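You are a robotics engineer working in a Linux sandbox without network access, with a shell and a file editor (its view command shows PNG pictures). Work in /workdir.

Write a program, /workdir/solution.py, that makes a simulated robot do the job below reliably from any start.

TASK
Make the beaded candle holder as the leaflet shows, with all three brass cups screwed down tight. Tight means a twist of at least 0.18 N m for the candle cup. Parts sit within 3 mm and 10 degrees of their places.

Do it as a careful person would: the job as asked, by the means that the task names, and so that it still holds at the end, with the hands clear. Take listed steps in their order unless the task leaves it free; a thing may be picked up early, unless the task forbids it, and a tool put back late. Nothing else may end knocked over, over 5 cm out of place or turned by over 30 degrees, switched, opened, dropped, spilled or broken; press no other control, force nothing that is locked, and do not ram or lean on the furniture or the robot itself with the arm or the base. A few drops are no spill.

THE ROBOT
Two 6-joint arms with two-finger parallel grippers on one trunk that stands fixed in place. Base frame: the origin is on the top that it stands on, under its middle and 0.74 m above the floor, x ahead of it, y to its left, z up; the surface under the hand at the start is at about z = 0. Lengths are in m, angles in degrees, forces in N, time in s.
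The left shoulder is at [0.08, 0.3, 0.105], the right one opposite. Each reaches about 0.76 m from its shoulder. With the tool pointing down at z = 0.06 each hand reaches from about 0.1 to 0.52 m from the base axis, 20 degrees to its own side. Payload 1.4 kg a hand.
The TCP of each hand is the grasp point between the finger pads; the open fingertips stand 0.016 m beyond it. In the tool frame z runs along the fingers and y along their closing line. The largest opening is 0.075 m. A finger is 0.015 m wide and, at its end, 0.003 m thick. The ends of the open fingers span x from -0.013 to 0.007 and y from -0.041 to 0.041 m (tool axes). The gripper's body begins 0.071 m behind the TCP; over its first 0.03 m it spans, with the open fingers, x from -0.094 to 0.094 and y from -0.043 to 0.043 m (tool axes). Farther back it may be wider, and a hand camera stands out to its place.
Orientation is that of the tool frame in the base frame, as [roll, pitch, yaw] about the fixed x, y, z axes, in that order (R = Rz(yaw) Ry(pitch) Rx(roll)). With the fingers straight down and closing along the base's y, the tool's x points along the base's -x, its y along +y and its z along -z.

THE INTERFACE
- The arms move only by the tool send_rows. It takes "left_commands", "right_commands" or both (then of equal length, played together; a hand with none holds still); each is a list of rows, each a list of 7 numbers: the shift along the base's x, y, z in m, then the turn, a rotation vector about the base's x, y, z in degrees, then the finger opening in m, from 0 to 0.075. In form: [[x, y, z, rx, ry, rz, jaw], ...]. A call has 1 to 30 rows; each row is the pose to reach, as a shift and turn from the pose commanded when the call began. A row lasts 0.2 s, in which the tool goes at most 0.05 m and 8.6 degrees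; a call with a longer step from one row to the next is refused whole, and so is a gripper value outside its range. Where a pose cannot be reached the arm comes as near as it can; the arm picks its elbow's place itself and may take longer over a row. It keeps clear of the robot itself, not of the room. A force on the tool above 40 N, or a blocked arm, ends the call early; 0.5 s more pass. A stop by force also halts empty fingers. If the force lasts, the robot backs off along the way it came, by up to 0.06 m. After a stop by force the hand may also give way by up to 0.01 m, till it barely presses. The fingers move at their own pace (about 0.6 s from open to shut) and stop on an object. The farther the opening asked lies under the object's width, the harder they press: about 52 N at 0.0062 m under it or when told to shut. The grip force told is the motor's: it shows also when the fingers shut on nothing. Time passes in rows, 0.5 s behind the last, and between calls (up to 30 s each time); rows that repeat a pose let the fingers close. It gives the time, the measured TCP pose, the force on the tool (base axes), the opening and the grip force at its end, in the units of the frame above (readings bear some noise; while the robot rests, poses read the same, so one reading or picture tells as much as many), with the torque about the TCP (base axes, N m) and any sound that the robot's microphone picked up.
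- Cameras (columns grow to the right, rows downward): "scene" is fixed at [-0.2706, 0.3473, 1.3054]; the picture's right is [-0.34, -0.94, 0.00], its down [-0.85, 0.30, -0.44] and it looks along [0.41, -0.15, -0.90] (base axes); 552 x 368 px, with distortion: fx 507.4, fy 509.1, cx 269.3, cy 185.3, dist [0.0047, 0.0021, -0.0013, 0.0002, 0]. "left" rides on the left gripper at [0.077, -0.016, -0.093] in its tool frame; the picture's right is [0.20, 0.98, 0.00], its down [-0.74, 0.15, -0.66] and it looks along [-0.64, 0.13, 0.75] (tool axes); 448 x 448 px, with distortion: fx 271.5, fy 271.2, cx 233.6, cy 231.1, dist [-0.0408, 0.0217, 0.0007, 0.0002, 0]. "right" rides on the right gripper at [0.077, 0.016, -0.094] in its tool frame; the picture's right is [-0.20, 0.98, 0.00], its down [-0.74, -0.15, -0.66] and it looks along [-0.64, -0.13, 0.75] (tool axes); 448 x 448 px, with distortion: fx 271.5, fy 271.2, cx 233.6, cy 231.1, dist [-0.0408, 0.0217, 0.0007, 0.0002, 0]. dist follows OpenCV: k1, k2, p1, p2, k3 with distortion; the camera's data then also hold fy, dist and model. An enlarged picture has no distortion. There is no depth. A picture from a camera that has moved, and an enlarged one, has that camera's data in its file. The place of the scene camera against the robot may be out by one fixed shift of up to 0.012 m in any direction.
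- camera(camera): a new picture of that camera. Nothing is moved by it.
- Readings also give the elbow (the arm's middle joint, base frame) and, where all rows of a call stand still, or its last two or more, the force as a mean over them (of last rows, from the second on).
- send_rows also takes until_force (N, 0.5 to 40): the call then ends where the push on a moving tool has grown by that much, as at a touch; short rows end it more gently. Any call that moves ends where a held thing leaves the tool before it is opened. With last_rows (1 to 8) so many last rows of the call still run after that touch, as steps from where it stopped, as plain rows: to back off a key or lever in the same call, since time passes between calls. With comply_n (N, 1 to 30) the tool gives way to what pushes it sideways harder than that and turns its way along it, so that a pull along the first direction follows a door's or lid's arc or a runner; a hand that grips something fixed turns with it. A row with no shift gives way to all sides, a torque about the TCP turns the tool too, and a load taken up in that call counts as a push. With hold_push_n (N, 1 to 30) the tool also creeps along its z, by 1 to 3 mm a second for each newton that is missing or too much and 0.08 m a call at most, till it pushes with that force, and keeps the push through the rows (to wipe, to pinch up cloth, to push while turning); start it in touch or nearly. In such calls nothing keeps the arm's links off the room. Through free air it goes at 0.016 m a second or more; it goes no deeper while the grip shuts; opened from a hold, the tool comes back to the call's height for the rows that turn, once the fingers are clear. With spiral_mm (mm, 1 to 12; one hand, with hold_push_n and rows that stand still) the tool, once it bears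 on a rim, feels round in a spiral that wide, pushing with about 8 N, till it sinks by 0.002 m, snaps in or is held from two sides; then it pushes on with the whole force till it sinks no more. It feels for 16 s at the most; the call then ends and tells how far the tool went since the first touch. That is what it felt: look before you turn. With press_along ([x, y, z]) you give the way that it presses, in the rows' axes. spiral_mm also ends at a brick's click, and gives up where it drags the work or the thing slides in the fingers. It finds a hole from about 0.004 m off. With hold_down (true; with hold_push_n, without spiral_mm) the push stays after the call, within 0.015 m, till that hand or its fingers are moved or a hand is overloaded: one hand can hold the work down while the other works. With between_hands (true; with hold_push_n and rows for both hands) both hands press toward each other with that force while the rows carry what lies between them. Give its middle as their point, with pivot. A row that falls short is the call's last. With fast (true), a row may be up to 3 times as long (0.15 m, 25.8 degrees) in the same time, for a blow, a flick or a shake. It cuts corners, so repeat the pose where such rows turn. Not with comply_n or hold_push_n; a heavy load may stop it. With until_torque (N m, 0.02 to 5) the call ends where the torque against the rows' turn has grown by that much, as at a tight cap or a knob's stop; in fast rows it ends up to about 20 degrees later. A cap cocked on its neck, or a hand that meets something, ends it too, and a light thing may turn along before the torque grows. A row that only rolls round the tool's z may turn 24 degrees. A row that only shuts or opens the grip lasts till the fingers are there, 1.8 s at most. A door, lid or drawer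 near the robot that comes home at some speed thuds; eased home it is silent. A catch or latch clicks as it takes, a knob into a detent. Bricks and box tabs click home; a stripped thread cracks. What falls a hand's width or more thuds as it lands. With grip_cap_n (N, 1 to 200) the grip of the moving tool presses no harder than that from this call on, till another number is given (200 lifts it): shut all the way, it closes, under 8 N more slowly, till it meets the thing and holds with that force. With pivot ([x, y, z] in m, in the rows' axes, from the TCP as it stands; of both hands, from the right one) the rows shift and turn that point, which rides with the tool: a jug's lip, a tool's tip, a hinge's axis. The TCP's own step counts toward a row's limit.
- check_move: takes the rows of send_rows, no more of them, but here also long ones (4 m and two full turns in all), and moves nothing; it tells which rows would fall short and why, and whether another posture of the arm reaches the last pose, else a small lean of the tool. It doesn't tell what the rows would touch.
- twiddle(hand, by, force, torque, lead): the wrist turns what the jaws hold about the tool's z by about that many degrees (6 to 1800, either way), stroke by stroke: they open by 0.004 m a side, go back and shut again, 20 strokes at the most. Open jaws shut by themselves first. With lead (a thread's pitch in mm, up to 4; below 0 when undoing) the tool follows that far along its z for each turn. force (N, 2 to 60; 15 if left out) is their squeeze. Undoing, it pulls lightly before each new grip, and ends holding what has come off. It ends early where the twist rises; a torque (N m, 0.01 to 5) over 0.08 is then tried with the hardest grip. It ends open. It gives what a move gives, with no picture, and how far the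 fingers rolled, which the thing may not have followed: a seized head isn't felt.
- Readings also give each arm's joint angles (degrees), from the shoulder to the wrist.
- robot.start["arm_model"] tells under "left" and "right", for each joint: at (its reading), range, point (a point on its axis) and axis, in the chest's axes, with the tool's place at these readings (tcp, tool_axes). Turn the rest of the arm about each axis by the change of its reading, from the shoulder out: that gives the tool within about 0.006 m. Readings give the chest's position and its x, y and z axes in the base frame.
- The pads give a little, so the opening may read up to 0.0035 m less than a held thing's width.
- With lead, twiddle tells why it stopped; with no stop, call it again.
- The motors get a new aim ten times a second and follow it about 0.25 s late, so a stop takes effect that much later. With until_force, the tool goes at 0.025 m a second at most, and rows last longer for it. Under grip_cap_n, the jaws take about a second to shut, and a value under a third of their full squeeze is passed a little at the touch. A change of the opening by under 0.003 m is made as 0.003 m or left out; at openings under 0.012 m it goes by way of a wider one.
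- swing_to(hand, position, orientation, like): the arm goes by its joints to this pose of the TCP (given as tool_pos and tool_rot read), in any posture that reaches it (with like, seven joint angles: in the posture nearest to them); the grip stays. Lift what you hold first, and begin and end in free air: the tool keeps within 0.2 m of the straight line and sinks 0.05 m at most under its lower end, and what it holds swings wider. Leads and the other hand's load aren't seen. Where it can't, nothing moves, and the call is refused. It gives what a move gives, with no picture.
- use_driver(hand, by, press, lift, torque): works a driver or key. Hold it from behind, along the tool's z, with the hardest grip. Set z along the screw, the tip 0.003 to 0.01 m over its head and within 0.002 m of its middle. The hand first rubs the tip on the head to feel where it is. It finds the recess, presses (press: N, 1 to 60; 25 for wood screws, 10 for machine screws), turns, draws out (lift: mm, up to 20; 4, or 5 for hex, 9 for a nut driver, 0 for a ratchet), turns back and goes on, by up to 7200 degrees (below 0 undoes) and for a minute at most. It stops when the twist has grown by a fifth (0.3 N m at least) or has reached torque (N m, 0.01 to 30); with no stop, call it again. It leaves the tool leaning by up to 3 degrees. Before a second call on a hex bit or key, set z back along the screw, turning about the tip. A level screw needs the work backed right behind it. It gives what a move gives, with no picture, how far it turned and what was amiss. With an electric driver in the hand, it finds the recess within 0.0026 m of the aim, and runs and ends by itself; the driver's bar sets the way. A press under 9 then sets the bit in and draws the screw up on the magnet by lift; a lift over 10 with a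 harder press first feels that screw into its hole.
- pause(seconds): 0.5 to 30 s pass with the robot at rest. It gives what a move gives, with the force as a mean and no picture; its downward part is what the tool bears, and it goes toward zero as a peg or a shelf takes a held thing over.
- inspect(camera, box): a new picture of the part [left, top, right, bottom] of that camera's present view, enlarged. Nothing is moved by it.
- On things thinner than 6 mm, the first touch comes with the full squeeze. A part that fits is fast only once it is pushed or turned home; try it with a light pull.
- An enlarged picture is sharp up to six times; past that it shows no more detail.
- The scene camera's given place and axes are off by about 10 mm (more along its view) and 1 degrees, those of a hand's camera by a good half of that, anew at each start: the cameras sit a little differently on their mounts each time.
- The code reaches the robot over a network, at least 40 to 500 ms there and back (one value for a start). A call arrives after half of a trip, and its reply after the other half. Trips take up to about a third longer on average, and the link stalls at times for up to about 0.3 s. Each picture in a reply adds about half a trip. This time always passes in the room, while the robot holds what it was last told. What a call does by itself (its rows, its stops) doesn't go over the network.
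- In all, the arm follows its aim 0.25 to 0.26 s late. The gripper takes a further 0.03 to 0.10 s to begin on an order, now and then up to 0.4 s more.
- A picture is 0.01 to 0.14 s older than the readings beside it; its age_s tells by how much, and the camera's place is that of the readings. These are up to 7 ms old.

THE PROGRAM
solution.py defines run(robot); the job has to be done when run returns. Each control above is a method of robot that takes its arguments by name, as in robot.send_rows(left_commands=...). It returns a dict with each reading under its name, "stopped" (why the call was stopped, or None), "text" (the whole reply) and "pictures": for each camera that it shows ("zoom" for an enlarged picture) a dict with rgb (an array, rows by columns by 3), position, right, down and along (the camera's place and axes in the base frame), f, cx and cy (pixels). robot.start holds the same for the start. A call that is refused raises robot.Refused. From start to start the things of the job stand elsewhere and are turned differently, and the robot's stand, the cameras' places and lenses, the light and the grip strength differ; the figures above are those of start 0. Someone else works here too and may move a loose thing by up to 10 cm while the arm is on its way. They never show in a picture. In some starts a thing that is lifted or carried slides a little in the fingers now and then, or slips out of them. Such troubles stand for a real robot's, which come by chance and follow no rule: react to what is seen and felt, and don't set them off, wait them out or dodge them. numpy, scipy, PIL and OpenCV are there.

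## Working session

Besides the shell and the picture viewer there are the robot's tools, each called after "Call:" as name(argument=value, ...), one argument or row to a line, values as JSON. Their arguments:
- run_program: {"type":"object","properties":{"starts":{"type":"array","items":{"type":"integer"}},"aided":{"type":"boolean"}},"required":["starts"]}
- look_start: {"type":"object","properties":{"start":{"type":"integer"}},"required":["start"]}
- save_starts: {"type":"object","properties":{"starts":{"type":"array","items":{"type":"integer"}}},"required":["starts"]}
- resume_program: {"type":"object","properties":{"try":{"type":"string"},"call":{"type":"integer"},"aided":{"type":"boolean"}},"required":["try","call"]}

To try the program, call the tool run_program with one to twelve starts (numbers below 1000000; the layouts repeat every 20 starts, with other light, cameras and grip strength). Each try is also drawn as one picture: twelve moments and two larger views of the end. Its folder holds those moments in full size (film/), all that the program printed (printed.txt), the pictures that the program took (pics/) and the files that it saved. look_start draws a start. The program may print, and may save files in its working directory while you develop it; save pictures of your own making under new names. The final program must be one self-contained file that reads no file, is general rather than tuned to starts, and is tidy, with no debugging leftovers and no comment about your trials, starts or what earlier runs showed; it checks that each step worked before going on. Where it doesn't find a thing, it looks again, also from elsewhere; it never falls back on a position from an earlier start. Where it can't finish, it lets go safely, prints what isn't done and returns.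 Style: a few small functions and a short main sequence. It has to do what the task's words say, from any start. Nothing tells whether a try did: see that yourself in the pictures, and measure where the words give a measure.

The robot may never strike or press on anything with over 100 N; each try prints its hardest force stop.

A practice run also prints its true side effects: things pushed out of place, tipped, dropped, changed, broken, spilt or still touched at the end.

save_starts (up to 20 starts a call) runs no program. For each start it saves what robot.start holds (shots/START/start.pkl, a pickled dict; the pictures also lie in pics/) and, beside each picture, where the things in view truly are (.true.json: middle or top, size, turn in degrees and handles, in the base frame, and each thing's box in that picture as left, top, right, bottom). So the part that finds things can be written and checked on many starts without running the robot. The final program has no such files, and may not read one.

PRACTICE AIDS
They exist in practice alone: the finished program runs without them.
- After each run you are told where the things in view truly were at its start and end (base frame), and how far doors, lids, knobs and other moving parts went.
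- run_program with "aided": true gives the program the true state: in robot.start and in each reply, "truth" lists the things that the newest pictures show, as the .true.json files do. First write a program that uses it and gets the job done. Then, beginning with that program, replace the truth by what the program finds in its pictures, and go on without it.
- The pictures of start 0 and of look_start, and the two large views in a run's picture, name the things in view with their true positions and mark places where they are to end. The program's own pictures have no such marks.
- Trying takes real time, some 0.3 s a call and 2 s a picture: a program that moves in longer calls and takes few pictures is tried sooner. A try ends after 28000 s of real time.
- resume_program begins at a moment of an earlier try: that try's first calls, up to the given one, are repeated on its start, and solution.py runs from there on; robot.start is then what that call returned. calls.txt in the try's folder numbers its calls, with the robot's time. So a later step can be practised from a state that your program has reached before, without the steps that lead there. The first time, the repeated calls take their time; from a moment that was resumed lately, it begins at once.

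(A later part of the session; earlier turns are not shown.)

```bash
cd /workdir && cat src/20_calib.py src/25_parts.py
```

```text
# ---------------------------------------------------------------- the foot, and calibrating on it

BOARD_TOP, FOOT_TOP = 0.012, 0.032
FOOT_HALF, FELT_HALF, BOARD_HALF = np.array([0.0375, 0.13]), np.array([0.127, 0.307]), np.array([0.13, 0.31])
RODS = np.array([[0, 0.09, 0.095], [0, 0, 0.116], [0, -0.09, 0.161]])  # tips: short, middle, long
ROD_RADIUS = 0.003
FINGERTIP = np.array([0.006, 0.00165, 0.015])  # the corner that is uppermost in the hand's picture
ERROR_SPREAD = np.array([1, 1, 1.5, 4, 1.5, 4, 0.02, 0.02, 0.01, 1, 1, 0.007, 0.007, 0.007, 0.6, 0.6, 0.6])


def level_pose(place):
    """Pose of something flat on the table, from its x, y and turn."""
    return shift([place[0], place[1], 0]) @ turn(Z * place[2])


def rectangle(half, height, spacing):
    """Points round a rectangle, their outward directions and their distance from the nearest corner."""
    points, outward = [], []
    for axis, side in itertools.product((0, 1), (-1, 1)):
        for along in np.arange(-half[1 - axis] + 0.006, half[1 - axis] - 0.005, spacing):
            points.append(np.roll([side * half[axis], along], axis).tolist() + [height])
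            outward.append(side * np.eye(3)[axis])
    return np.array(points), np.array(outward)


def across(view, camera, points, along, toward):
    """Pixels of points on edges that run along given directions, and the edges' normals in the picture."""
    pixels = view.project(points, camera)
    normals = unit(view.project(points + along * 1e-3, camera) - pixels)[:, ::-1] * [-1, 1]
    side = ((view.project(points + toward * 1e-3, camera) - pixels) * normals).sum(1)
    return pixels, normals * np.where(side < 0, -1, 1)[:, None]


def profile(image, pixels, normals, offsets):
    """An image's values at offsets along each normal."""
    return sample(image, pixels[:, None] + normals[:, None] * np.atleast_2d(offsets)[..., None])


def colour_step(view, pixels, normals, width=2.0):
    """How far along each normal the colour is halfway from one side's to the other's."""
    colours = profile(view.rgb, pixels, normals, np.linspace(-width, width, 17))
    before, after = colours[:, :3].mean(1, keepdims=True), colours[:, -3:].mean(1, keepdims=True)
    share = ((colours - before) * (after - before)).sum(2) / (((after - before) ** 2).sum(2) + 1e-6)
    return (0.5 - np.clip(share, -0.2, 1.2).mean(1)) * 2.125 * width


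class Marks:
    """Points of a thing (in its own frame) and the lines in a picture on which they were found."""

    def __init__(self, view, points, pixels, normals, found):
        self.view, self.points, self.pixels, self.normals = view, points[found], pixels[found], normals[found]

    def within(self, mask):
        found = sample(np.float32(mask), self.pixels) > 0.99 if len(self.pixels) else []
        return Marks(self.view, self.points, self.pixels, self.normals, found)

    def misfit(self, pose, camera):
        return ((self.view.project(apply(pose, self.points), camera) - self.pixels) * self.normals).sum(1)


def best_offsets(score, offsets, least):
    best = score.argmax(1)
    return offsets[best, None], (score.max(1) > least) & (best > 0) & (best < len(offsets) - 1)


def felt_marks(view, pose, points, to_felt, reach):
    """Finds where the green felt begins along the given edges."""
    to_felt = to_felt @ pose[:3, :3].T
    pixels, normals = across(view, view.camera(), apply(pose, points), np.cross(Z, to_felt), to_felt)
    offsets, green = np.arange(-reach, reach + 0.1, 0.25), tint(view, GREEN)
    rise = profile(green, pixels, normals, offsets + 1.5) - profile(green, pixels, normals, offsets - 1.5)
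    offset, found = best_offsets(rise * (profile(green, pixels, normals, offsets + 3) > 0.05), offsets, 0.04)
    pixels = pixels + normals * offset
    pixels += normals * colour_step(view, pixels, normals)[:, None]
    return Marks(view, points, pixels, normals, found & (sample(view.open_sight(), pixels) > 0.99))


def foot_marks(view, pose, reach):
    points, outward = rectangle(FOOT_HALF, FOOT_TOP - 0.0005, 0.006)
    facing = ((apply(inverse(pose), view.camera()[:3, 3]) - points) * outward).sum(1) > 0
    points[facing] += Z * (BOARD_TOP + 0.002 - FOOT_TOP) - outward[facing] * 0.0008
    return felt_marks(view, pose, points, outward, reach)


def board_marks(view, pose, reach):
    points, outward = rectangle(FELT_HALF, BOARD_TOP, 0.015)
    return felt_marks(view, pose, points, -outward, reach)


def rod_marks(view, pose, reach, covered=(FOOT_TOP,) * 3):
    """Finds the middle of the rods above the heights up to which they are covered."""
    points = np.array([[x, y, z] for (x, y, tip), low in zip(RODS, covered)
                       for z in np.arange(tip - 0.002, low + 0.002, -0.003)]).reshape(-1, 3)
    world, camera = apply(pose, points), view.camera()
    pixels, normals = across(view, camera, world, Z, camera[:3, 0])
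    half = np.linalg.norm(view.project(world + unit(np.cross(Z, world - camera[:3, 3])) * ROD_RADIUS) - pixels, axis=1)
    half, offsets, yellow = half[:, None], np.arange(-reach, reach + 0.1, 0.25), tint(view, YELLOW)
    sides = [profile(yellow, pixels, normals * s, s * offsets + half - 1.2)
             - profile(yellow, pixels, normals * s, s * offsets + half + 1.2) for s in (-1, 1)]
    offset, found = best_offsets(sides[0] + sides[1] - abs(sides[0] - sides[1]) / 2, offsets, 0.25)
    pixels = pixels + normals * offset
    pixels += normals * sum(colour_step(view, pixels + s * normals * half, normals, 1.6) for s in (-1, 1))[:, None] / 2
    return Marks(view, points, pixels, normals, found & (sample(view.open_sight(), pixels) > 0.99))


CELL = 0.002
PLAN = np.stack(np.meshgrid(np.arange(0.04, 0.66, CELL), np.arange(-0.4, 0.72, CELL), indexing="ij"), -1)


def from_above(views, heights, rate, sight=lambda view: view.open_sight(0.008)):
    """A plan of the table: the mean of what rate makes of each picture, near pictures counting most."""
    points, total, count = np.dstack([PLAN, heights + np.zeros(PLAN.shape[:2])]), 0, 0.05
    for view in views:
        pixels = view.project(points)
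        weight = (sample(sight(view), pixels) > 0.99) * 0.1 / ((points - view.camera()[:3, 3]) ** 2).sum(-1)
        total, count = total + weight[..., None] * np.atleast_3d(sample(rate(view), pixels)), count + weight[..., None]
    return np.float32(total / count)


def best_place(plan, pattern, turns, near=None, within=0.05):
    """The score and the x, y and turn at which a plan is highest in the first zone of a pattern
    and lowest in the others."""
    grid, best = np.stack(np.meshgrid(*[np.arange(-130, 131) * CELL] * 2, indexing="ij"), -1), (0, None)
    for angle in turns:
        high, *lows = (zone / zone.sum() for zone in pattern(grid @ turn(Z * angle)[:2, :2]))
        score = cv2.filter2D(plan, -1, np.float32(high - np.mean(lows, axis=0)), borderType=cv2.BORDER_CONSTANT)
        if near is not None:
            score *= np.linalg.norm(PLAN - near[:2], axis=-1) < within
        cell = np.unravel_index(score.argmax(), score.shape)
        best = max(best, (score[cell], np.array([*PLAN[cell], angle])), key=lambda entry: entry[0])
    return best


def spot_foot(views, turns=range(-12, 13, 3), near=None, within=0.05):
    """Rough place of the foot: a gap of its size in the felt."""
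    def pattern(grid):
        outside = beyond(grid, FOOT_HALF)
        return (outside > 0.004) & (outside < 0.03), outside < 0

    felt = from_above(views, (BOARD_TOP + FOOT_TOP) / 2, lambda view: np.clip(tint(view, GREEN) / 0.04 - 1.3, -1, 1))
    score, place = best_place(felt, pattern, turns, near, within)
    return place if score > 0.9 else None


def fingertip_marks(arm):
    """Opens the fingers in steps and finds their tips as what is darker than in the other pictures."""
    views = []
    for jaw in (0.016, 0.038, 0.06):
        arm.set_jaw(jaw)
        views.append(arm.close_up(Z * 0.012, 0.11))
    return fingertips_in(views)


def fingertips_in(views):
    greys = [blur(view.rgb.mean(2), 0.8) for view in views]
    behind, found = np.max(greys, axis=0), []
    for view, grey in zip(views, greys):
        dark = cv2.morphologyEx(np.uint8(grey < 0.78 * behind), cv2.MORPH_OPEN, np.ones((3, 3)))
        points = (FINGERTIP + Y * view.opening / 2) * [[1, -1, 1], [1, 1, 1]]
        guess = view.project(points, view.mount())
        upward = unit(view.project(points.mean(0) + Z * 0.002, view.mount()) - guess.mean(0))
        count, labels, stats, _ = cv2.connectedComponentsWithStats(dark)
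        tips = []
        for label in (n for n in range(1, count) if stats[n, cv2.CC_STAT_AREA] > 300):
            pixels = np.argwhere(labels == label)[:, ::-1]
            height = pixels @ upward
            tips.append(pixels[height > height.max() - 2.5].mean(0) + upward)
        pairs = [np.array(pair) for pair in itertools.permutations(tips, 2)
                 if np.linalg.norm(pair[1] - pair[0] - guess[1] + guess[0]) < 0.15 * np.ptp(guess[:, 0]) + 3]
        if pairs:
            found.append((view, points, min(pairs, key=lambda pair: np.linalg.norm(pair - guess))))
    return found


def robust_fit(misfit, start, spread, tolerance, begin=None, steps=6):
    """Least squares that discounts stray marks and keeps each value near its start by its spread."""
    x, unit_step = (start if begin is None else begin) - start, np.eye(len(start)) * 1e-3
    x = x / spread
    for _ in range(steps):
        here = misfit(start + x * spread)
        slope = np.column_stack([(misfit(start + (x + d) * spread) - here) / 1e-3 for d in unit_step])
        weight = 1 / (tolerance ** 2 + here ** 2)
        change = np.linalg.solve(slope.T @ (slope * weight[:, None]) + np.eye(len(x)), -slope.T @ (weight * here) - x)
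        x += change
        if abs(change).max() < 1e-3:
            break
    return start + x * spread


def calibrate(arms, views, tips, foot):
    """Fits the errors of the arms, and the places of the foot and the board, to all the pictures."""
    def unpack(values):
        for arm, error in zip(arms, values[6:].reshape(-1, 17)):
            arm.error = error
        return level_pose(values[:3]), level_pose(values[:3] + values[3:6])

    def misfit(values, marks):
        poses = unpack(values)
        parts = [3 * (view.project(points, view.mount()) - pixels).ravel() for view, points, pixels in tips]
        for view, things in marks:
            camera = view.camera()
            parts += [found.misfit(poses[which], camera) for which, found in things]
        return np.concatenate(parts)

    start = np.concatenate([foot, np.zeros(3 + 17 * len(arms))])
    spread = np.concatenate([[0.1, 0.1, 10, 0.01, 0.01, 2], *[ERROR_SPREAD] * len(arms)])
    values = robust_fit(lambda v: misfit(v, []), start, spread, 5)
    marks = [(view, [(0, rough_foot_marks(view, foot))]) for view in views]
    for tolerance, reach in ((12, 12), (8, 7), (4, 4), (3, 2.5), (3, 0)):
        values = robust_fit(lambda v: misfit(v, marks), start, spread, tolerance, begin=values)
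        foot_pose, board_pose = unpack(values)
        if reach:
            marks = [(view, [(0, foot_marks(view, foot_pose, reach)), (0, rod_marks(view, foot_pose, reach)),
                             (1, board_marks(view, board_pose, reach))]) for view in views]
    left = misfit(values, marks)
    return foot_pose, board_pose, len(left), np.median(abs(left))


def rough_foot_marks(view, foot):
    """Marks on the foot's outline, wherever near the given place this one picture shows it."""
    place = spot_foot([view], near=foot, within=0.07)
    points, outward = rectangle(FOOT_HALF, FOOT_TOP, 0.02)
    pose = level_pose(foot if place is None else place)
    outward = outward @ pose[:3, :3].T
    pixels, normals = across(view, view.camera(), apply(pose, points), np.cross(Z, outward), outward)
    return Marks(view, points, pixels, normals, (sample(view.open_sight(), pixels) > 0.99) & (place is not None))


# ---------------------------------------------------------------- the parts, and fitting them to a picture

def rings(outline, count=40):
    """Points on circles about the z axis, given by their radii and heights."""
    angles = np.arange(count) * 2 * np.pi / count
    return np.array([(r * np.cos(a), r * np.sin(a), z) for r, z in outline for a in angles])


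class Kind:
    """A sort of part: round about its z axis, with its origin half way up. It consists of convex pieces,
    the top one first, and shows rims (radius, height). Its colour is a mean and a spread of colour_code."""

    def __init__(self, name, pieces, rims, colour, grip_width, grip_height, pad):
        self.name, self.pieces, self.rims, self.colour = name, [rings(p) for p in pieces], rims, np.array(colour)
        self.grip_width, self.grip_height, self.pad = grip_width, grip_height, np.array(pad)
        self.points = np.vstack(self.pieces)
        self.radius, self.height = self.points[:, 0].max(), np.ptp(self.points[:, 2])
        self.bulk = np.linalg.norm(self.points, axis=1).max()

    def grip(self, lean):
        """The tool's pose on the part."""
        return shift(Z * self.grip_height) @ attitude(0, lean) @ shift(-self.pad)


HOLE = [(0.0047, 0), (0.0037, 0.001)]  # radius and depth of the two ends of its chamfer


def bead(name, radius, face, height, colour, levels=np.sin(np.linspace(-np.pi / 2, np.pi / 2, 13))):
    outline = [(np.sqrt(radius ** 2 - (radius ** 2 - face ** 2) * s ** 2), s * height / 2) for s in levels]
    return Kind(name, [outline], [(r, side * (height / 2 - depth)) for side in (-1, 1) for r, depth in HOLE], colour,
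                2 * radius, 0, (0, 0, max(0.007, 0.019 - 0.4 * height)))


KINDS = LARGE, SMALL, DISC, ROUND, FACETED, CUP = (
    bead("large bead", 0.019, 0.0094, 0.033, [(0.17, 0.23, 0), (0.1, 0.12, 0.6)]),
    bead("small bead", 0.013, 0.0076, 0.021, [(0.5, 0.45, -0.2), (0.16, 0.22, 0.7)]),
    bead("disc bead", 0.018, 0.0135, 0.016, [(-0.02, -0.02, 0.55), (0.09, 0.09, 0.25)]),
    bead("round bead", 0.015, 0.0075, 0.026, [(-0.8, -0.08, -0.2), (0.28, 0.12, 0.7)]),
    bead("faceted bead", 0.0156, 0.0086, 0.024, [(-0.03, -0.12, -0.9), (0.09, 0.1, 0.45)], (-1, -0.4, 0.4, 1)),
    Kind("candle cup", [[(0.0138, 0.018), (0.0138, -0.0044)], [(0.0215, -0.0029), (0.0215, -0.0054)],
                        [(0.008, -0.0054), (0.008, -0.018)]], [(0.0138, 0.018), (0.0117, 0.018)],
         [(0.22, 0.9, -0.5), (0.18, 0.42, 1)], 0.0276, 0.012, (-0.002, 0, 0.007)))

SHORT, MIDDLE, LONG = range(3)
ORDER = [(LARGE, SHORT), (LARGE, MIDDLE), (LARGE, LONG), (SMALL, SHORT), (DISC, MIDDLE), (ROUND, LONG),
         (ROUND, MIDDLE), (DISC, LONG), (FACETED, LONG), (SMALL, LONG), (CUP, SHORT), (CUP, MIDDLE), (CUP, LONG)]


class Part:
    def __init__(self, kind, pose):
        self.kind, self.pose = kind, pose

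    def points(self):
        return apply(self.pose, self.kind.points)


def pointing(axis):
    """A turn that takes the z axis to the given one."""
    return turn(Z * bearing(axis)) @ turn(Y * angle_between(Z, axis))


def tilt_of(pose):
    return angle_between(pose[:3, 2], Z)


def loop_marks(points, pixels, spacing):
    """Evenly spaced points along a closed convex line in a picture, with its outward normals."""
    closed = np.vstack([np.hstack([points, pixels])] * 2)[:len(points) + 1]
    way = np.append(0, np.cumsum(np.linalg.norm(np.diff(closed[:, 3:], axis=0), axis=1)))
    stops = np.arange(spacing / 2, way[-1], spacing)
    leg = np.searchsorted(way, stops) - 1
    step = closed[leg + 1] - closed[leg]
    marks = closed[leg] + step * ((stops - way[leg]) / (way[leg + 1] - way[leg]))[:, None]
    normals = unit(step[:, :2:-1] * [1, -1])
    return marks[:, :3], normals * np.sign(((marks[:, 3:] - pixels.mean(0)) * normals).sum(1))[:, None]


def crossing(tensors, normals):
    """By how much the picture changes more along each normal than across it."""
    xx, xy, yy = np.moveaxis(tensors, -1, 0)
    nx, ny = normals[:, :1], normals[:, 1:]
    along = np.maximum(xx * nx * nx + 2 * xy * nx * ny + yy * ny * ny, 0)
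    return np.sqrt(along) - np.sqrt(np.maximum(xx + yy - along, 0))


class Sight:
    """A picture made ready for fitting parts to its edges. Poses are given in the tool's frame."""

    def __init__(self, view):
        self.view, self.mount = view, view.mount()
        rgb = blur(view.rgb, 0.9)
        gx, gy = (cv2.Sobel(rgb, cv2.CV_32F, *order) / 8 / (blur(rgb, 4) + 15) for order in ((1, 0), (0, 1)))
        self.tensor = np.dstack([(gx * gx).mean(2), (gx * gy).mean(2), (gy * gy).mean(2)])
        self.coarse = blur(self.tensor, view.focal[0] / 400)

    def pixels(self, pose, points):
        return self.view.project(apply(pose, points), self.mount)

    def scale(self, pose):
        """Pixels to a metre at the part."""
        return self.view.focal[0] / gap(pose, self.mount)

    def edges(self, kind, pose):
        """Points on the edges that a part shows, and the edges' normals in the picture."""
        eye, spacing = apply(inverse(pose), self.mount[:3, 3]), 0.002 * self.scale(pose)
        found, nearer = [], []
        for piece in kind.pieces[::1 if eye[2] > 0 else -1]:
            pixels = self.pixels(pose, piece)
            hull = cv2.convexHull(np.float32(pixels), returnPoints=False).ravel()
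            points, normals = loop_marks(piece[hull], pixels[hull], spacing)
            pixels, free = self.pixels(pose, points), np.ones(len(points), bool)
            for their_pixels, their_normals in nearer:
                free &= ((pixels[:, None] - their_pixels) * their_normals).sum(2).max(1) > spacing / 4
            nearer.append((pixels, normals))
            found.append((points[free], normals[free]))
        for radius, z in kind.rims:
            if (eye[2] - z) * np.sign(z) > 0.1 * np.linalg.norm(eye):
                points = rings([(radius, z)], 24)
                points, normals = loop_marks(points, self.pixels(pose, points), spacing * (0.4 + 40 * radius))
                sunk = kind.height / 2 - abs(z) > 1e-4
                shown = (points[:, :2] @ eye[:2] < radius * abs(eye[2] - z)) | (not sunk)
                found.append((points[shown], normals[shown]))
        points, normals = map(np.vstack, zip(*found))
        shown = ~self.behind_finger(apply(pose, points))
        return points[shown], normals[shown]

    def behind_finger(self, points):
        eye, hidden = self.mount[:3, 3], False
        for x in (FINGER_EDGE, 0, -0.01, -0.02):
            share = np.minimum((x - eye[0]) / (points[:, :1] - eye[0]), 1)
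            x, y, z = (eye + (points - eye) * share).T
            beyond_face = abs(y) - self.view.opening / 2
            hidden |= (x < FINGER_EDGE + 1e-4) & (z < 0.017 + np.minimum(0, x + 0.005)) & (beyond_face > 0)\
                & (beyond_face < 0.004 + 0.35 * (0.016 - z))
        return hidden

    def strength(self, pixels, normals, offsets):
        """How clearly an edge runs across each normal at the offsets along it."""
        return crossing(profile(self.tensor, pixels, normals, offsets), normals)

    def marks(self, kind, pose, reach):
        """The clearest edge within reach of each of the part's edge points."""
        points, normals = self.edges(kind, pose)
        pixels, reach = self.pixels(pose, points), max(reach * self.scale(pose), 1.5)
        offsets = np.linspace(-reach, reach, 2 * int(reach * 1.5) + 3)
        strength = self.strength(pixels, normals, offsets)
        best = (np.sqrt(np.maximum(strength, 0)) * (1 - 0.5 * (offsets / reach) ** 2))[:, 1:-1].argmax(1) + 1
        before, peak, after = (strength[np.arange(len(best)), best + n] for n in (-1, 0, 1))
        finer = np.clip((after - before) / (2 * np.maximum(2 * peak - before - after, 1e-6)), -1, 1)
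        pixels = pixels + normals * (offsets[best] + finer * (offsets[1] - offsets[0]))[:, None]
        return Marks(self.view, points, pixels, normals, peak > 0.006)

    def fit(self, kind, start, spread, reaches):
        """Moves a pose, by about its spread in x, y, z and about x and y, till the edges agree."""
        def moved(values):
            return start @ shift(values[:3]) @ turn([*values[3:], 0])

        values = np.zeros(5)
        for reach in reaches:
            marks, scale = self.marks(kind, moved(values), reach), self.scale(start)
            if len(marks.points) > 8:
                values = robust_fit(lambda v: marks.misfit(moved(v), self.mount) / scale, np.zeros(5), spread,
                                    max(reach / 3, 0.4 / scale), begin=values, steps=2)
        return moved(values)

    def slide(self, kind, pose, span):
        """Slides a pose across the line of sight to where its edges agree best. Gives that agreement too."""
        points, normals = self.edges(kind, pose)
        step = np.linspace(-span, span, 2 * int(span / 0.001) + 1)
        shifts = np.stack(np.meshgrid(step, step), -1).reshape(-1, 2)
        pixels = self.pixels(pose, points)[:, None] + shifts * self.scale(pose)
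        agreement = (np.minimum(crossing(sample(self.coarse, pixels), normals) / 0.02, 1) - 0.3).sum(0)
        best = agreement.argmax()
        return agreement[best], shift(self.mount[:3, :2] @ shifts[best]) @ pose

    def evidence(self, kind, pose):
        """How clearly each of the part's edge points lies on an edge, from 0 to 1."""
        points, normals = self.edges(kind, pose)
        slack = max(0.5, 0.0002 * self.scale(pose))
        strength = self.strength(self.pixels(pose, points), normals, [-slack, 0, slack]).max(1)
        return np.maximum(strength, 0) / (np.maximum(strength, 0) + 0.012)

    def search(self, kind, guesses, span, spread):
        """The pose that fits best, starting from several guesses, and the share of its edges that are seen."""
        rough = sorted((self.slide(kind, guess, span) for guess in guesses), key=lambda entry: -entry[0])
        poses = [self.fit(kind, pose, spread, (0.002, 0.0015, 0.001, 0.0006)) for _, pose in rough[:10]]
        best = max(poses, key=lambda pose: (self.evidence(kind, pose) - 0.35).sum())
        best = self.fit(kind, best, spread, (0.0006, 0.0005))
        return best, self.evidence(kind, best).sum() / max(len(self.edges(kind, best)[0]), 30)


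def all_turns(kind, count=140):
    """Turns that point a part's axis every way, upright first. A bead's two ends are alike."""
    z, angle = np.linspace(1, -1, count), np.arange(count) * np.pi * (3 - 5 ** 0.5)
    axes = np.column_stack([np.sqrt(1 - z * z) * np.cos(angle), np.sqrt(1 - z * z) * np.sin(angle), z])
    return [pointing(axis) for axis in axes if kind is CUP or axis[2] > -0.02]
```

```bash
cd /workdir && cat src/30_bench.py src/35_find.py src/40_survey.py
```

```text
# ---------------------------------------------------------------- the table, and keeping clear of what is on it

SIDE = {"left": 1, "right": -1}
TRAVEL_HEIGHT = 0.24
REST = {"left": (60, 0.2, 0.24, 21), "right": (0, 0.2, 0.24, 21)}  # swing, reach, height and lean of an idle hand
LEAFLET_HALF, LEAFLET_SLOPE = 0.21, 0.68  # half its width, and how far it leans back for its height


def hand_spheres(arm, opening):
    """Rows of x, y, z and radius that cover the hand and its camera, in the tool frame."""
    rows = [(x, y, -0.075, 0.014) for x in np.linspace(-0.086, -0.002, 6) for y in np.linspace(-0.05, 0.05, 7)]
    rows += [(0.09 - 0.105 * s, -0.018 * SIDE[arm.hand], -0.106 - 0.019 * s, 0.019 - 0.008 * s)
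             for s in np.linspace(0, 1, 7)]
    for z in (0.016, 0.01, 0.003, -0.005, -0.016, -0.03, -0.039, -0.048):
        least, thick = (np.interp(-z, -np.array(FINGER)[:, 0], np.array(FINGER)[:, n]) for n in (1, 2))
        rows += [(x, side * (opening / 2 + y), z, 0) for side in (-1, 1) for y in (0, thick)
                 for x in np.linspace(least, FINGER_EDGE, 2 + int((FINGER_EDGE - least) / 0.012))]
    return np.array(rows)


def arm_links(arm, q):
    """Spheres that cover the base and upper arm at a posture, and the centres of some round forearm and wrist."""
    true = q + arm.error[:6]
    shoulder = arm.base() @ turn(Z * true[0]) @ shift(LINKS[0][0])
    elbow = shoulder @ turn(Y * true[1]) @ shift(LINKS[1][0])
    bend = apply(elbow @ turn(Y * (true[2] - 90)), LINKS[2][0])
    wrist = apply(arm.pose_at(q), [-WRIST_TO_TCP, Z * 0.05 - WRIST_TO_TCP])
    upper = np.vstack([np.linspace([*arm.base()[:3, 3], 0.061], [*apply(arm.base(), Z * 0.1), 0.061], 8),
                       np.linspace([*shoulder[:3, 3], 0.04], [*elbow[:3, 3], 0.04], 12)])
    return upper, np.vstack([np.linspace(elbow[:3, 3], bend, 6), wrist])


class Bench:
    """Both arms, and what is known of the things on the table."""

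    def __init__(self, robot):
        self.arms = [Arm(robot, hand) for hand in SHOULDER]
        self.foot = self.board = self.leaflet = None
        self.loose, self.stacks = [], [[], [], []]

    def ground(self, points):
        """Height of the foot, the board or the table under points."""
        foot, board = (np.asarray(points)[..., :2] @ pose[:2, :2] - pose[:2, 3] @ pose[:2, :2]
                       for pose in (self.foot, self.board))
        return np.where(beyond(foot, FOOT_HALF) < 0, FOOT_TOP, BOARD_TOP * (beyond(board, BOARD_HALF) < 0))

    def stack_top(self, rod):
        return FOOT_TOP + sum(kind.height for kind in self.stacks[rod])

    def posts(self, ignore):
        """Upright cylinders round what stands on the table: x, y, radius and height."""
        rows = [(0, 0, 0.05, 2)] + [(*arm.base()[:2, 3], 0.045, 0.12) for arm in self.arms]
        rows += [(*part.pose[:2, 3], part.kind.bulk, part.pose[2, 3] + part.kind.bulk)
                 for part in self.loose if part not in ignore]
        for rod, tip in enumerate(apply(self.foot, RODS)):
            rows.append((*tip[:2], ROD_RADIUS, tip[2]))
            if rod not in ignore and self.stacks[rod]:
                rows.append((*tip[:2], CUP.radius, self.stack_top(rod)))
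        return np.array(rows)

    def distance(self, points, ignore=()):
        """How far points are at least from what stands on the table, but for some parts or stacks."""
        posts = self.posts(ignore)
        aside = np.linalg.norm(points[:, None, :2] - posts[:, :2], axis=2) - posts[:, 2]
        to_posts = np.maximum(aside, points[:, 2:] - posts[:, 3]).min(1)
        to_foot = beyond(apply(inverse(self.foot), points), [*FOOT_HALF, FOOT_TOP])
        to_plates = beyond(abs(points) - SHOULDER["left"], [0.045, 0.105, 0.025])
        x, y, z = apply(inverse(self.leaflet), points).T
        to_leaflet = np.max([0.8 * (LEAFLET_SLOPE * z - x) - 0.005, abs(y) - LEAFLET_HALF - 0.005, z - 0.27], axis=0)
        x, y, z = (points - self.board[:3, 3]).T
        to_care_kit = np.max([0.8 * (LEAFLET_SLOPE * z - x), y + 0.485, z - 0.27], axis=0)
        return np.min([to_posts, to_foot, to_plates, to_leaflet, to_care_kit], axis=0)

    def in_the_open(self, place):
        """Whether a loose part could lie at a place on the ground."""
        return self.distance(place[None] + Z * 0.008, self.loose)[0] > 0.006 and place[1] > self.board[1, 3] - 0.48

    def clearance(self, arm, q, hand, ignore=()):
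        """The arm's least distances from the things and from the ground, with the given spheres as its hand."""
        upper, forearm = arm_links(arm, q)
        centres = np.vstack([apply(arm.pose_at(q), hand[:, :3]), forearm])
        radii = np.append(hand[:, 3], [0.042] * len(forearm))
        to_own_arm = (np.linalg.norm(centres[:len(hand), None] - upper[:, :3], axis=2) - upper[:, 3]).min(1) - hand[:, 3]
        to_things = np.minimum(self.distance(centres, ignore), SIDE[arm.hand] * centres[:, 1] + 0.24) - radii
        to_ground = np.minimum(centres[:, 2], beyond(apply(inverse(self.board), centres), [*BOARD_HALF, BOARD_TOP]))
        return min(to_things.min(), to_own_arm.min()), (to_ground - radii).min()


def raised(arm, q, reach=0.44):
    """A posture high over the one given, no farther out than reach."""
    out = arm.pose_at(q)[:2, 3] - arm.base()[:2, 3]
    for lean in range(14, 50, 3):
        high = arm.joints_for(arm.polar(q[0], np.clip(np.linalg.norm(out), 0.2, reach), TRAVEL_HEIGHT, lean))
        if joint_room(high) > 1:
            break
    return np.array([q[0], *high[1:4], q[4] / 2, q[5]])


def free_way(bench, arm, goal):
    """Postures along the simplest way to a pose that keeps well clear of everything."""
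    start, end = arm.joints(), arm.joints_for(goal)
    tip = [*arm.load.pose[:3, 3], arm.load.kind.bulk] if arm.load else [0, 0, 0.012, 0.01]
    hand = np.vstack([hand_spheres(arm, arm.opening()), tip])

    def room(q):
        return min(bench.clearance(arm, q, hand)) if joint_room(q) > -2 else -1

    def level_with(q, other):
        return arm.joints_for(shift(Z * (arm.pose_at(other) - arm.pose_at(q))[2, 3]) @ arm.pose_at(q))

    up, down = raised(arm, start), raised(arm, end)
    near, far = raised(arm, start, 0.2), raised(arm, end, 0.2)
    needed, ways = min(0.025, room(start), room(end)) - 0.003, []
    for vias in ([], [level_with(end, start)], [level_with(start, end)], [up], [down], [up, down], [near, far],
                 [up, near, far, down]):
        stops = [start, *vias, end]
        if min(map(joint_room, stops)) > -2:
            postures = [q for a, b in zip(stops, stops[1:]) for q in arm.arc(a, b)]
            ways.append((min(needed, *map(room, postures)), -len(vias), postures))
            if ways[-1][0] >= needed:
                return postures
    if not ways or max(way[0] for way in ways) < 0.005:
        raise Trouble("there is no free way")
    return max(ways, key=lambda way: way[:2])[2]


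def travel(bench, arm, goal):
    """Takes a hand through free air to a pose, with the other hand out of the way."""
    for other in bench.arms:
        if other is not arm and gap(other.pose(), other.polar(*REST[other.hand])) > 0.04:
            other.go(free_way(bench, other, other.polar(*REST[other.hand])))
    arm.go(free_way(bench, arm, goal))


# ---------------------------------------------------------------- finding things

GROUND_COLOURS = np.array([[(-0.045, -0.06, 0), (0.07, 0.07, 0.25)], [(-0.2, 0.01, -0.05), (0.1, 0.07, 0.3)]])


def colour_code(view):
    """For each pixel, logarithms of red to green, of green to blue and of its brightness to the table's."""
    red, green, blue = np.moveaxis(np.log(blur(view.rgb, 0.8) + 8), -1, 0)
    light, pixels = (red + green + blue) / 3, view.project(np.insert(PLAN[30:200:8, 80:480:8], 2, 0, axis=-1))
    table = sample(light, pixels)[sample(view.open_sight(), pixels) > 0.99]
    return np.dstack([red - green, green - blue, light - np.median(table if len(table) else light)])


def likeness(view):
    """For each pixel, how likely it shows each kind of part."""
    colours, code = np.array([kind.colour for kind in KINDS] + list(GROUND_COLOURS)), colour_code(view)
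    odds = np.exp(-0.5 * (((code[:, :, None] - colours[:, 0]) / colours[:, 1]) ** 2).sum(-1))
    return np.float32(odds / (odds.sum(-1, keepdims=True) + 0.02))[..., :len(KINDS)]


def spot_leaflet(bench, views):
    """Where the leaflet's white lower edge stands behind the board."""
    def pattern(grid):
        x, y = grid[..., 0], abs(grid[..., 1]) - LEAFLET_HALF
        strip = (x > 0.002) & (x < 0.02)
        return strip & (y < 0), (x > -0.016) & (x < -0.002) & (y < 0), strip & (y > 0.004) & (y < 0.04)

    white = from_above(views, 0.004, lambda view: np.clip(colour_code(view)[..., 2] / 0.2 - 0.5, -1, 1))
    behind = apply(bench.board, X * 0.17)
    score, place = best_place(white, pattern, range(-6, 7, 2), behind, 0.12)
    return level_pose(place if score > 0.3 else [*behind[:2], 0])


def cover(view, mask, points):
    """Clears those pixels of a mask that show the convex body round some points."""
    ahead = points[apply(inverse(view.camera()), points)[:, 2] > 0.02]
    if len(ahead):
        cv2.fillConvexPoly(mask, cv2.convexHull(view.project(ahead).astype(np.int32)), 0)


def stack_free(bench, view, mask):
    """A mask without the pixels that show the rods and what is on them."""
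    for rod, tip in enumerate(apply(bench.foot, RODS)):
        cover(view, mask, tip + rings([(0.005, FOOT_TOP - tip[2]), (0.005, 0.002)], 8))
        if bench.stacks[rod]:
            cover(view, mask, tip + rings([(0.023, FOOT_TOP - tip[2]), (0.023, bench.stack_top(rod) - tip[2])], 8))
    return mask


def table_sight(bench, view):
    """Mask of the pixels that show neither the hand, nor the leaflet, nor the rods with what is on them."""
    sheet = [(z * LEAFLET_SLOPE - 0.003, y, z) for y in np.linspace(-0.215, 0.215, 12) for z in np.linspace(0, 0.27, 8)]
    mask = view.open_sight(0.004)
    cover(view, mask, apply(bench.leaflet, sheet))
    return stack_free(bench, view, mask)


def spot_parts(bench, views):
    """Patches that have the colour and size of a part: their clearness, kind and place, the clearest first."""
    ground, found = bench.ground(PLAN), []
    plan = from_above(views, ground + 0.015, likeness, lambda view: table_sight(bench, view))
    for kind, layer in zip(KINDS, np.moveaxis(plan, -1, 0)):
        layer = blur(layer.copy(), 0.45 * kind.radius / CELL) - blur(layer.copy(), 1.5 * kind.radius / CELL)
        peaks = (layer == cv2.dilate(layer, np.ones((17, 17)))) & (layer > 0.15)
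        found += [(layer[i, j], kind, np.array([*PLAN[i, j], ground[i, j]])) for i, j in np.argwhere(peaks)]
    found = [entry for entry in sorted(found, key=lambda entry: -entry[0]) if bench.in_the_open(entry[2])]
    return [entry for n, entry in enumerate(found)
            if all(np.linalg.norm(entry[2] - other[2]) > 0.022 for other in found[:n])]


# ---------------------------------------------------------------- looking round

# Swing, reach, height and lean of the hand for pictures that cover the table; the last shows a plain stretch.
LOOKOUTS = {"left": [(swing, 0.2, 0.24, 21) for swing in (45, 10, -25, -55)]
            + [(swing, 0.15, 0.165, 3) for swing in (-70, -35, 0, 35, 70)],
            "right": [(swing, 0.2, 0.24, 21) for swing in (10, 40, 65)]
            + [(swing, 0.15, 0.165, 3) for swing in (70, 40, 10)]}


def sweep(arm, pose):
    """Moves between poses that are above everything on the table."""
    arm.go(arm.arc(arm.joints(), arm.joints_for(pose)))


def look_from(arm, poses):
    views = []
    for pose in poses:
        sweep(arm, pose)
        views.append(arm.look())
    return views


def rise(arm):
    """Lifts the hand straight off the table, then draws it in."""
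    out = arm.pose()[:3, 3] - arm.base()[:3, 3]
    arm.glide(arm.polar(bearing(out), min(np.hypot(*out[:2]) - 0.01, 0.38), 0.2, 22))
    sweep(arm, arm.polar(bearing(out), *REST[arm.hand][1:]))


def poses_facing(arm, spot):
    """Varied poses from which the hand's camera sees a spot on the table."""
    out = spot - SHOULDER[arm.hand]
    for swing, back, height, twist in ((0, 0.09, 0.21, 0), (-32, 0.05, 0.22, 0), (32, 0.05, 0.22, 0),
                                       (15, 0.14, 0.19, -20), (-15, 0.14, 0.19, 20), (0, 0.03, 0.24, 15)):
        reach = np.clip(np.hypot(*out[:2]) - back, 0.17, 0.36)
        place = arm.polar(np.clip(bearing(out) + swing, -62, 62), reach, height, 0)[:3, 3]
        heading = bearing(spot - place + unit(out) * 0.1) + twist
        for lean in range(8, 45, 3):
            q = arm.joints_for(shift(place) @ attitude(heading, lean))
            if joint_room(q) > 2 and abs(q[0]) < 68 and SIDE[arm.hand] * place[1] > -0.12:
                yield arm.pose_at(q)
                break


def list_parts(bench, views):
    """Notes the loose parts: of each kind, as many of the clearest patches as are not on the rods yet."""
    bench.loose, wanted = [], [kind for kind, _ in ORDER]
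    for kind in sum(bench.stacks, []):
        wanted.remove(kind)
    for clearness, kind, place in spot_parts(bench, views):
        if kind in wanted and clearness > 0.2:
            wanted.remove(kind)
            bench.loose.append(Part(kind, shift(place + Z * kind.height / 2)))


def survey(bench):
    """Looks all over the table with both hands, calibrates them and notes where everything is."""
    views, tips, foot = [], [], None
    for arm in bench.arms:
        rise(arm)
    for arm in bench.arms:
        views += look_from(arm, [arm.polar(*lookout) for lookout in LOOKOUTS[arm.hand]])
        tips += fingertip_marks(arm)
        foot = spot_foot(views) if foot is None else foot
        if foot is None:
            raise Trouble("the foot is not to be seen")
        views += look_from(arm, poses_facing(arm, np.array([*foot[:2], FOOT_TOP])))
        sweep(arm, arm.polar(*REST[arm.hand]))
    bench.foot, bench.board, count, misfit = calibrate(bench.arms, views, tips, foot)
    log("calibrated", len(views), len(tips), count, misfit)
    bench.leaflet = spot_leaflet(bench, views)
    list_parts(bench, views)


def look_round(bench):
    """Looks all over the table again."""
    views = []
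    for arm in bench.arms:
        travel(bench, arm, arm.polar(*REST[arm.hand]))
        views += look_from(arm, [arm.polar(*lookout) for lookout in LOOKOUTS[arm.hand]])
        views += look_from(arm, list(poses_facing(arm, bench.foot[:3, 3] + Z * FOOT_TOP))[:3])
        sweep(arm, arm.polar(*REST[arm.hand]))
    list_parts(bench, views)
```

```bash
cd /workdir && cat src/50_plan.py src/60_handle.py
```

```text
# ---------------------------------------------------------------- choosing grasps

HOVER, JAW_ROOM = 0.05, 0.014
ROD_LEANS = (25, 30, 35, 40, 20)  # of the fingers to a part's axis, for putting it on a rod
GROUND_LEANS = (-20, 38)  # the least and the most with which the hand can stand a part down
TWISTS = np.arange(-60, 61, 10)


def merit(bench, arm, poses, hand, ignore=()):
    """1 where the arm has ample room at all these poses, 0 or less where it has too little."""
    postures = [arm.joints_for(pose) for pose in poses]
    worst = min(1, (min(map(joint_room, postures)) - 1) / 8)
    for q in postures:
        if worst > 0:
            to_things, to_ground = bench.clearance(arm, q, hand, ignore)
            worst = min(worst, (to_things - 0.002) / 0.012, (to_ground + 0.0005) / 0.0015)
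    return worst


def best_of(choices):
    """The choice whose first entry is highest, or None where that is not above zero."""
    return max((choice for choice in choices if choice and choice[0] > 0), key=lambda choice: choice[0], default=None)


def outward(arm, point):
    """Bearing of a point from the arm's base."""
    return bearing(point - arm.base()[:3, 3])


def twist_of(arm, pose):
    """How far the hand is turned from pointing away from the arm's base."""
    return angle_between(np.cross(pose[:3, 1], Z), (pose - arm.base())[:3, 3] * [1, 1, 0])


def best_grasp(bench, part, arm, lean):
    """The merit and the tool's pose of the best grasp of a part with the fingers at a given lean to its axis."""
    hand, best = hand_spheres(arm, part.kind.grip_width + JAW_ROOM), (0, None)
    ends = [np.eye(4)] + [turn(X * 180)] * (part.kind is not CUP)
    poses = [part.pose @ end @ turn(Z * heading) @ part.kind.grip(lean) for end in ends for heading in range(0, 360, 10)]
    ranked = [(1 - twist_of(arm, pose) / 300 - abs(pose[2, 1]), pose) for pose in poses
              if abs(pose[2, 1]) < 0.26 and pose[2, 2] < -0.6]
    for ease, pose in sorted(ranked, key=lambda entry: -entry[0]):
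        if ease > best[0]:
            room = merit(bench, arm, [pose, shift(Z * 0.02) @ pose, shift(Z * HOVER) @ pose], hand, [part])
            best = best_of([best, (room * ease, pose)]) or best
    return best


def on_rod(foot, rod, height, heading, back=0):
    """Pose of a part whose middle is at a height over a rod's tip, or drawn back from there."""
    return foot @ shift(RODS[rod] + Z * height) @ turn(Z * heading) @ shift(X * -back)


def seat_height(bench, rod, kind):
    """Height over a rod's tip of the middle of the next part in its place."""
    return bench.stack_top(rod) + kind.height / 2 - RODS[rod, 2]


def waiting(foot, rod, kind, heading):
    """Pose of a part that is held a little before and above a rod, where the camera sees both."""
    return on_rod(foot, rod, kind.height / 2 + 0.02, heading, 0.03)


def best_headings(bench, arm, rod, load):
    """The merit, and the least and greatest heading, for putting a held part on a rod. A cup needs a wide range."""
    kind, hand, grip = load.kind, hand_spheres(arm, load.kind.grip_width + JAW_ROOM), inverse(load.pose)
    headings = outward(arm, apply(bench.foot, RODS[rod])) + TWISTS
    low = max(seat_height(bench, rod, kind), -0.025)
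    rooms = [merit(bench, arm, [on_rod(bench.foot, rod, height, heading) @ grip
                                for height in (kind.height / 2 + 0.006, low)], hand, [rod]) for heading in headings]
    choices = []
    for first, last in itertools.combinations_with_replacement(range(len(headings)), 2):
        if (kind is CUP) == (last > first) and (first + last) % 2 == 0:
            ease = min(rooms[first:last + 1]) * (1 - abs(TWISTS[first] + TWISTS[last]) / 600)
            choices.append((ease * ((last - first) / 12 if kind is CUP else 1), headings[first], headings[last]))
    for ease, first, last in sorted(choices, reverse=True):
        if ease > 0 and merit(bench, arm, [waiting(bench.foot, rod, kind, (first + last) / 2) @ grip], hand) > 0.1:
            return ease, first, last
    return 0, None, None


def rod_options(bench, kind, rod):
    """The arms and leans with which a kind of part can be put on a rod: merit, arm, lean, the best first."""
    options = [(best_headings(bench, arm, rod, Part(kind, inverse(kind.grip(lean))))[0] * (1 - abs(lean - 26) / 100),
                arm, lean) for arm in bench.arms for lean in ROD_LEANS]
    options.sort(key=lambda option: -option[0])
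    return [option for option in options if option[0] > 0.4 * max(options[0][0], 0)]


def direct_plan(bench, part, options):
    """The merit, arm and tool pose of the best grasp from which a part can go straight to its rod."""
    best = None
    for ease, arm, lean in options:
        if not best or ease > best[0]:
            room, pose = best_grasp(bench, part, arm, lean)
            best = best_of([best, (ease * room * (room > 0.2), arm, pose)])
    return best


def detour_plan(bench, part):
    """The same for a grasp from which it can be stood upright somewhere else."""
    best = None
    for lean, arm in itertools.product((15, 0, 30, -10, -20, 40, -30, 50, -40, 60, -50, 70, -60, 80, -70), bench.arms):
        ease = 1 - abs(lean - 15) / 400 - abs(lean - np.clip(lean, *GROUND_LEANS)) / 70
        if not best or ease > best[0]:
            room, pose = best_grasp(bench, part, arm, lean)
            best = best_of([best, (ease * room, arm, pose)])
    return best


def free_spots(bench, near):
    """Level places with nothing round them, those nearest to a point first."""
    spots = np.insert(PLAN[50:220:10, 90:450:10].reshape(-1, 2), 2, 0, axis=1)
    spots[:, 2] = bench.ground(spots)
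    level = np.all([bench.ground(spots + aside) == spots[:, 2] for aside in rings([(0.028, 0)], 8)], axis=0)
    spots = spots[level & (bench.distance(spots + Z * 0.01) > 0.04)]
    return spots[np.linalg.norm(spots - near, axis=1).argsort()]


def standing_plan(bench, arm, options):
    """The tool's pose for standing the held part down, if possible where it can be taken straight to its rod."""
    kind, axis = arm.load.kind, arm.load.pose[:3, 2]
    lean = np.clip(np.degrees(np.arctan2(-axis[0], -axis[2])), *GROUND_LEANS)
    hand, choices = hand_spheres(arm, kind.grip_width + JAW_ROOM), []
    for spot in free_spots(bench, arm.pose()[:3, 3]):
        for twist in (0, 30, -30, 60, -60):
            pose = attitude(outward(arm, spot) + twist, lean)
            pose[:3, 3] = spot - [*(pose @ arm.load.pose)[:2, 3], apply(pose, arm.load.points())[:, 2].min()]
            if merit(bench, arm, [shift(Z * 0.004) @ pose, shift(Z * HOVER) @ pose], hand) > 0.7:
                onward = direct_plan(bench, Part(kind, shift(spot + Z * kind.height / 2)), options)
                choices.append((0.01 + (onward[0] / options[0][0] if onward else 0), pose))
                break
        if choices and (choices[-1][0] > 0.7 or not options):
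            break
    if not choices:
        raise Trouble("there is no free spot within reach")
    return best_of(choices)[1]


# ---------------------------------------------------------------- picking up and standing down

GRIP_FORCE = 20
CLEAR_SHARE = 0.6  # of a part's edges must show for it to count as seen
FREE_SPREAD = np.array([0.005, 0.005, 0.005, 15, 15])


def find_part(arm, kind, point, span, turns):
    """Takes a close look at a point. Returns the pose of a part of that kind there, or None."""
    tool = arm.pose()
    sight = Sight(arm.close_up(apply(inverse(tool), point), 2 * (kind.bulk + span) + 0.012))
    pose, share = sight.search(kind, [inverse(tool) @ shift(point) @ way for way in turns], span, FREE_SPREAD)
    log("  find", kind.name, (apply(tool, pose[:3, 3]) - point) * 1e3, tilt_of(tool @ pose), share, show=(sight, kind, pose))
    return tool @ pose if share > CLEAR_SHARE else None


def locate(bench, arm, part):
    """Updates a loose part's pose from close by. Returns how much too high this arm places it."""
    pose = find_part(arm, part.kind, part.pose[:3, 3], 0.016, all_turns(part.kind))
    if pose is not None:
        points = Part(part.kind, pose).points()
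        too_high = (points[:, 2] - bench.ground(points)).min()
        if abs(too_high) < 0.02:
            too_high = np.clip(too_high, -0.002, 0.006)
            part.pose = shift(Z * -too_high) @ pose
            return too_high
    raise Trouble(f"the {part.kind.name} is not where it was")


def check_grip(arm):
    if abs(arm.opening() + 0.002 - arm.load.kind.grip_width) > 0.005:
        raise Trouble(f"the {arm.load.kind.name} is not in the fingers")


def look_at_load(arm):
    """Measures how the held part sits in the fingers."""
    check_grip(arm)
    kind, before = arm.load.kind, arm.load.pose
    sight = Sight(arm.close_up(before[:3, 3], 2 * kind.bulk + 0.025))
    guesses = [before @ turn([x, y, 0]) for x in (0, -12, 12) for y in (0, -12, 12, -24, 24)]
    pose, share = sight.search(kind, guesses, 0.009, np.array([0.002, 0.002, 0.002, 10, 10]))
    if share < CLEAR_SHARE:
        pose, share = sight.search(kind, [before @ way for way in all_turns(kind)], 0.012, FREE_SPREAD)
    log("  load", pose[:3, 3] * 1e3, (pose - before)[:3, 3] * 1e3, angle_between(pose[:3, 2], before[:3, 2]), share,
        arm.opening(), show=(sight, kind, pose))
    if share < CLEAR_SHARE:
        raise Trouble(f"the {kind.name} is not clearly seen in the fingers")
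    if kind is not CUP and pose[:3, 2] @ [-0.3, 0, -1] < 0:
        pose = pose @ turn(X * 180)
    arm.load = Part(kind, pose @ turn(Z * (bearing(pose[1, :3]) - 90)))


def let_go(arm):
    arm.set_jaw(min(arm.load.kind.grip_width + JAW_ROOM, WIDE))
    arm.load = None


def pick_up(bench, part, options):
    """Goes over a part, looks, and lifts it with the best grasp. Returns the arm."""
    def plan():
        found = direct_plan(bench, part, options) or detour_plan(bench, part)
        if not found:
            raise Trouble(f"the {part.kind.name} cannot be grasped")
        return found[1:]

    arm, grasp = plan()
    for _ in range(3):
        arm.set_jaw(part.kind.grip_width + JAW_ROOM)
        travel(bench, arm, shift(Z * HOVER) @ grasp)
        looked, too_high = arm, locate(bench, arm, part)
        arm, grasp = plan()
        if arm is looked and gap(arm.pose(), grasp) < HOVER + 0.02 \
                and np.linalg.norm(rotation_vector(grasp @ inverse(arm.pose()))) < 25:
            break
    else:
        raise Trouble(f"the {part.kind.name} looks different from each side")
    held, grasp = inverse(grasp) @ part.pose, shift(Z * too_high) @ grasp
    log("pick", part.kind.name, arm.hand, part.pose[:3, 3] * 1e3, too_high * 1e3, np.degrees(np.arccos(-grasp[2, 2])), twist_of(arm, grasp))
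    arm.glide(shift(Z * 0.03) @ grasp)
    arm.settle(shift(Z * 0.03) @ grasp, 0.0015)
    arm.glide(shift(Z * 0.002) @ grasp, 0.007)
    arm.settle(grasp, 0.001, 2)
    arm.set_jaw(0, GRIP_FORCE)
    bench.loose.remove(part)
    arm.load = Part(part.kind, held)
    check_grip(arm)
    arm.glide(shift(Z * HOVER) @ grasp, 0.01)
    look_at_load(arm)
    return arm


def lower(arm, pose, force, stride=0.002):
    """Lowers the hand to a pose, or till it is held up. Returns how far it stays above that pose."""
    for _ in range(6):
        before = arm.pose()[2, 3]
        stopped = arm.glide(pose, stride, until_force=force)
        log("  lower", (arm.pose() - pose)[:3, 3] * 1e3, arm.force(), (stopped or "")[:60])
        if arm.pose()[2, 3] < pose[2, 3] + 0.001 or arm.pose()[2, 3] > before - 0.001:
            break
    return arm.pose()[2, 3] - pose[2, 3]


def stand_down(bench, arm, options):
    """Stands the held part on a free spot, as nearly upright as the grasp allows."""
    pose, kind = standing_plan(bench, arm, options), arm.load.kind
    travel(bench, arm, shift(Z * HOVER) @ pose)
    arm.glide(shift(Z * 0.009) @ pose, 0.008)
    arm.settle(shift(Z * 0.009) @ pose, 0.001, 2)
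    lower(arm, shift(Z * -0.001) @ pose, 4)
    place = (arm.pose() @ arm.load.pose)[:3, 3]
    log("stand", place * 1e3, tilt_of(arm.pose() @ arm.load.pose))
    let_go(arm)
    arm.glide(shift(Z * HOVER) @ pose, 0.01)
    bench.loose.append(Part(kind, shift([*place[:2], bench.ground(place) + kind.height / 2])))
    return bench.loose[-1]


def fetch(bench, kind, rod):
    """Gets a part of a kind into a hand that can put it on a rod, by way of the table if need be."""
    options = rod_options(bench, kind, rod)
    parts = [part for part in bench.loose if part.kind is kind]
    if not parts:
        raise Trouble(f"no {kind.name} is to be seen")
    part = max(parts, key=lambda part: (direct_plan(bench, part, options) or [0])[0]
               - gap(part.pose, bench.foot @ shift(RODS[rod] * 5)) / 2)
    for _ in range(4):
        arm = pick_up(bench, part, options)
        if fit_for_rod(bench, arm, rod):
            return arm
        part = stand_down(bench, arm, options)
    raise Trouble(f"no good grasp of the {kind.name} was found")


def fit_for_rod(bench, arm, rod):
    """Whether the held part can go on a rod as it sits in the fingers."""
    axis = arm.load.pose[:3, 2]
    lean = np.degrees(np.arctan2(-axis[0], -axis[2]))
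    return 10 < lean < 46 and abs(axis[1]) < 0.3 and best_headings(bench, arm, rod, arm.load)[0] > 0.08
```

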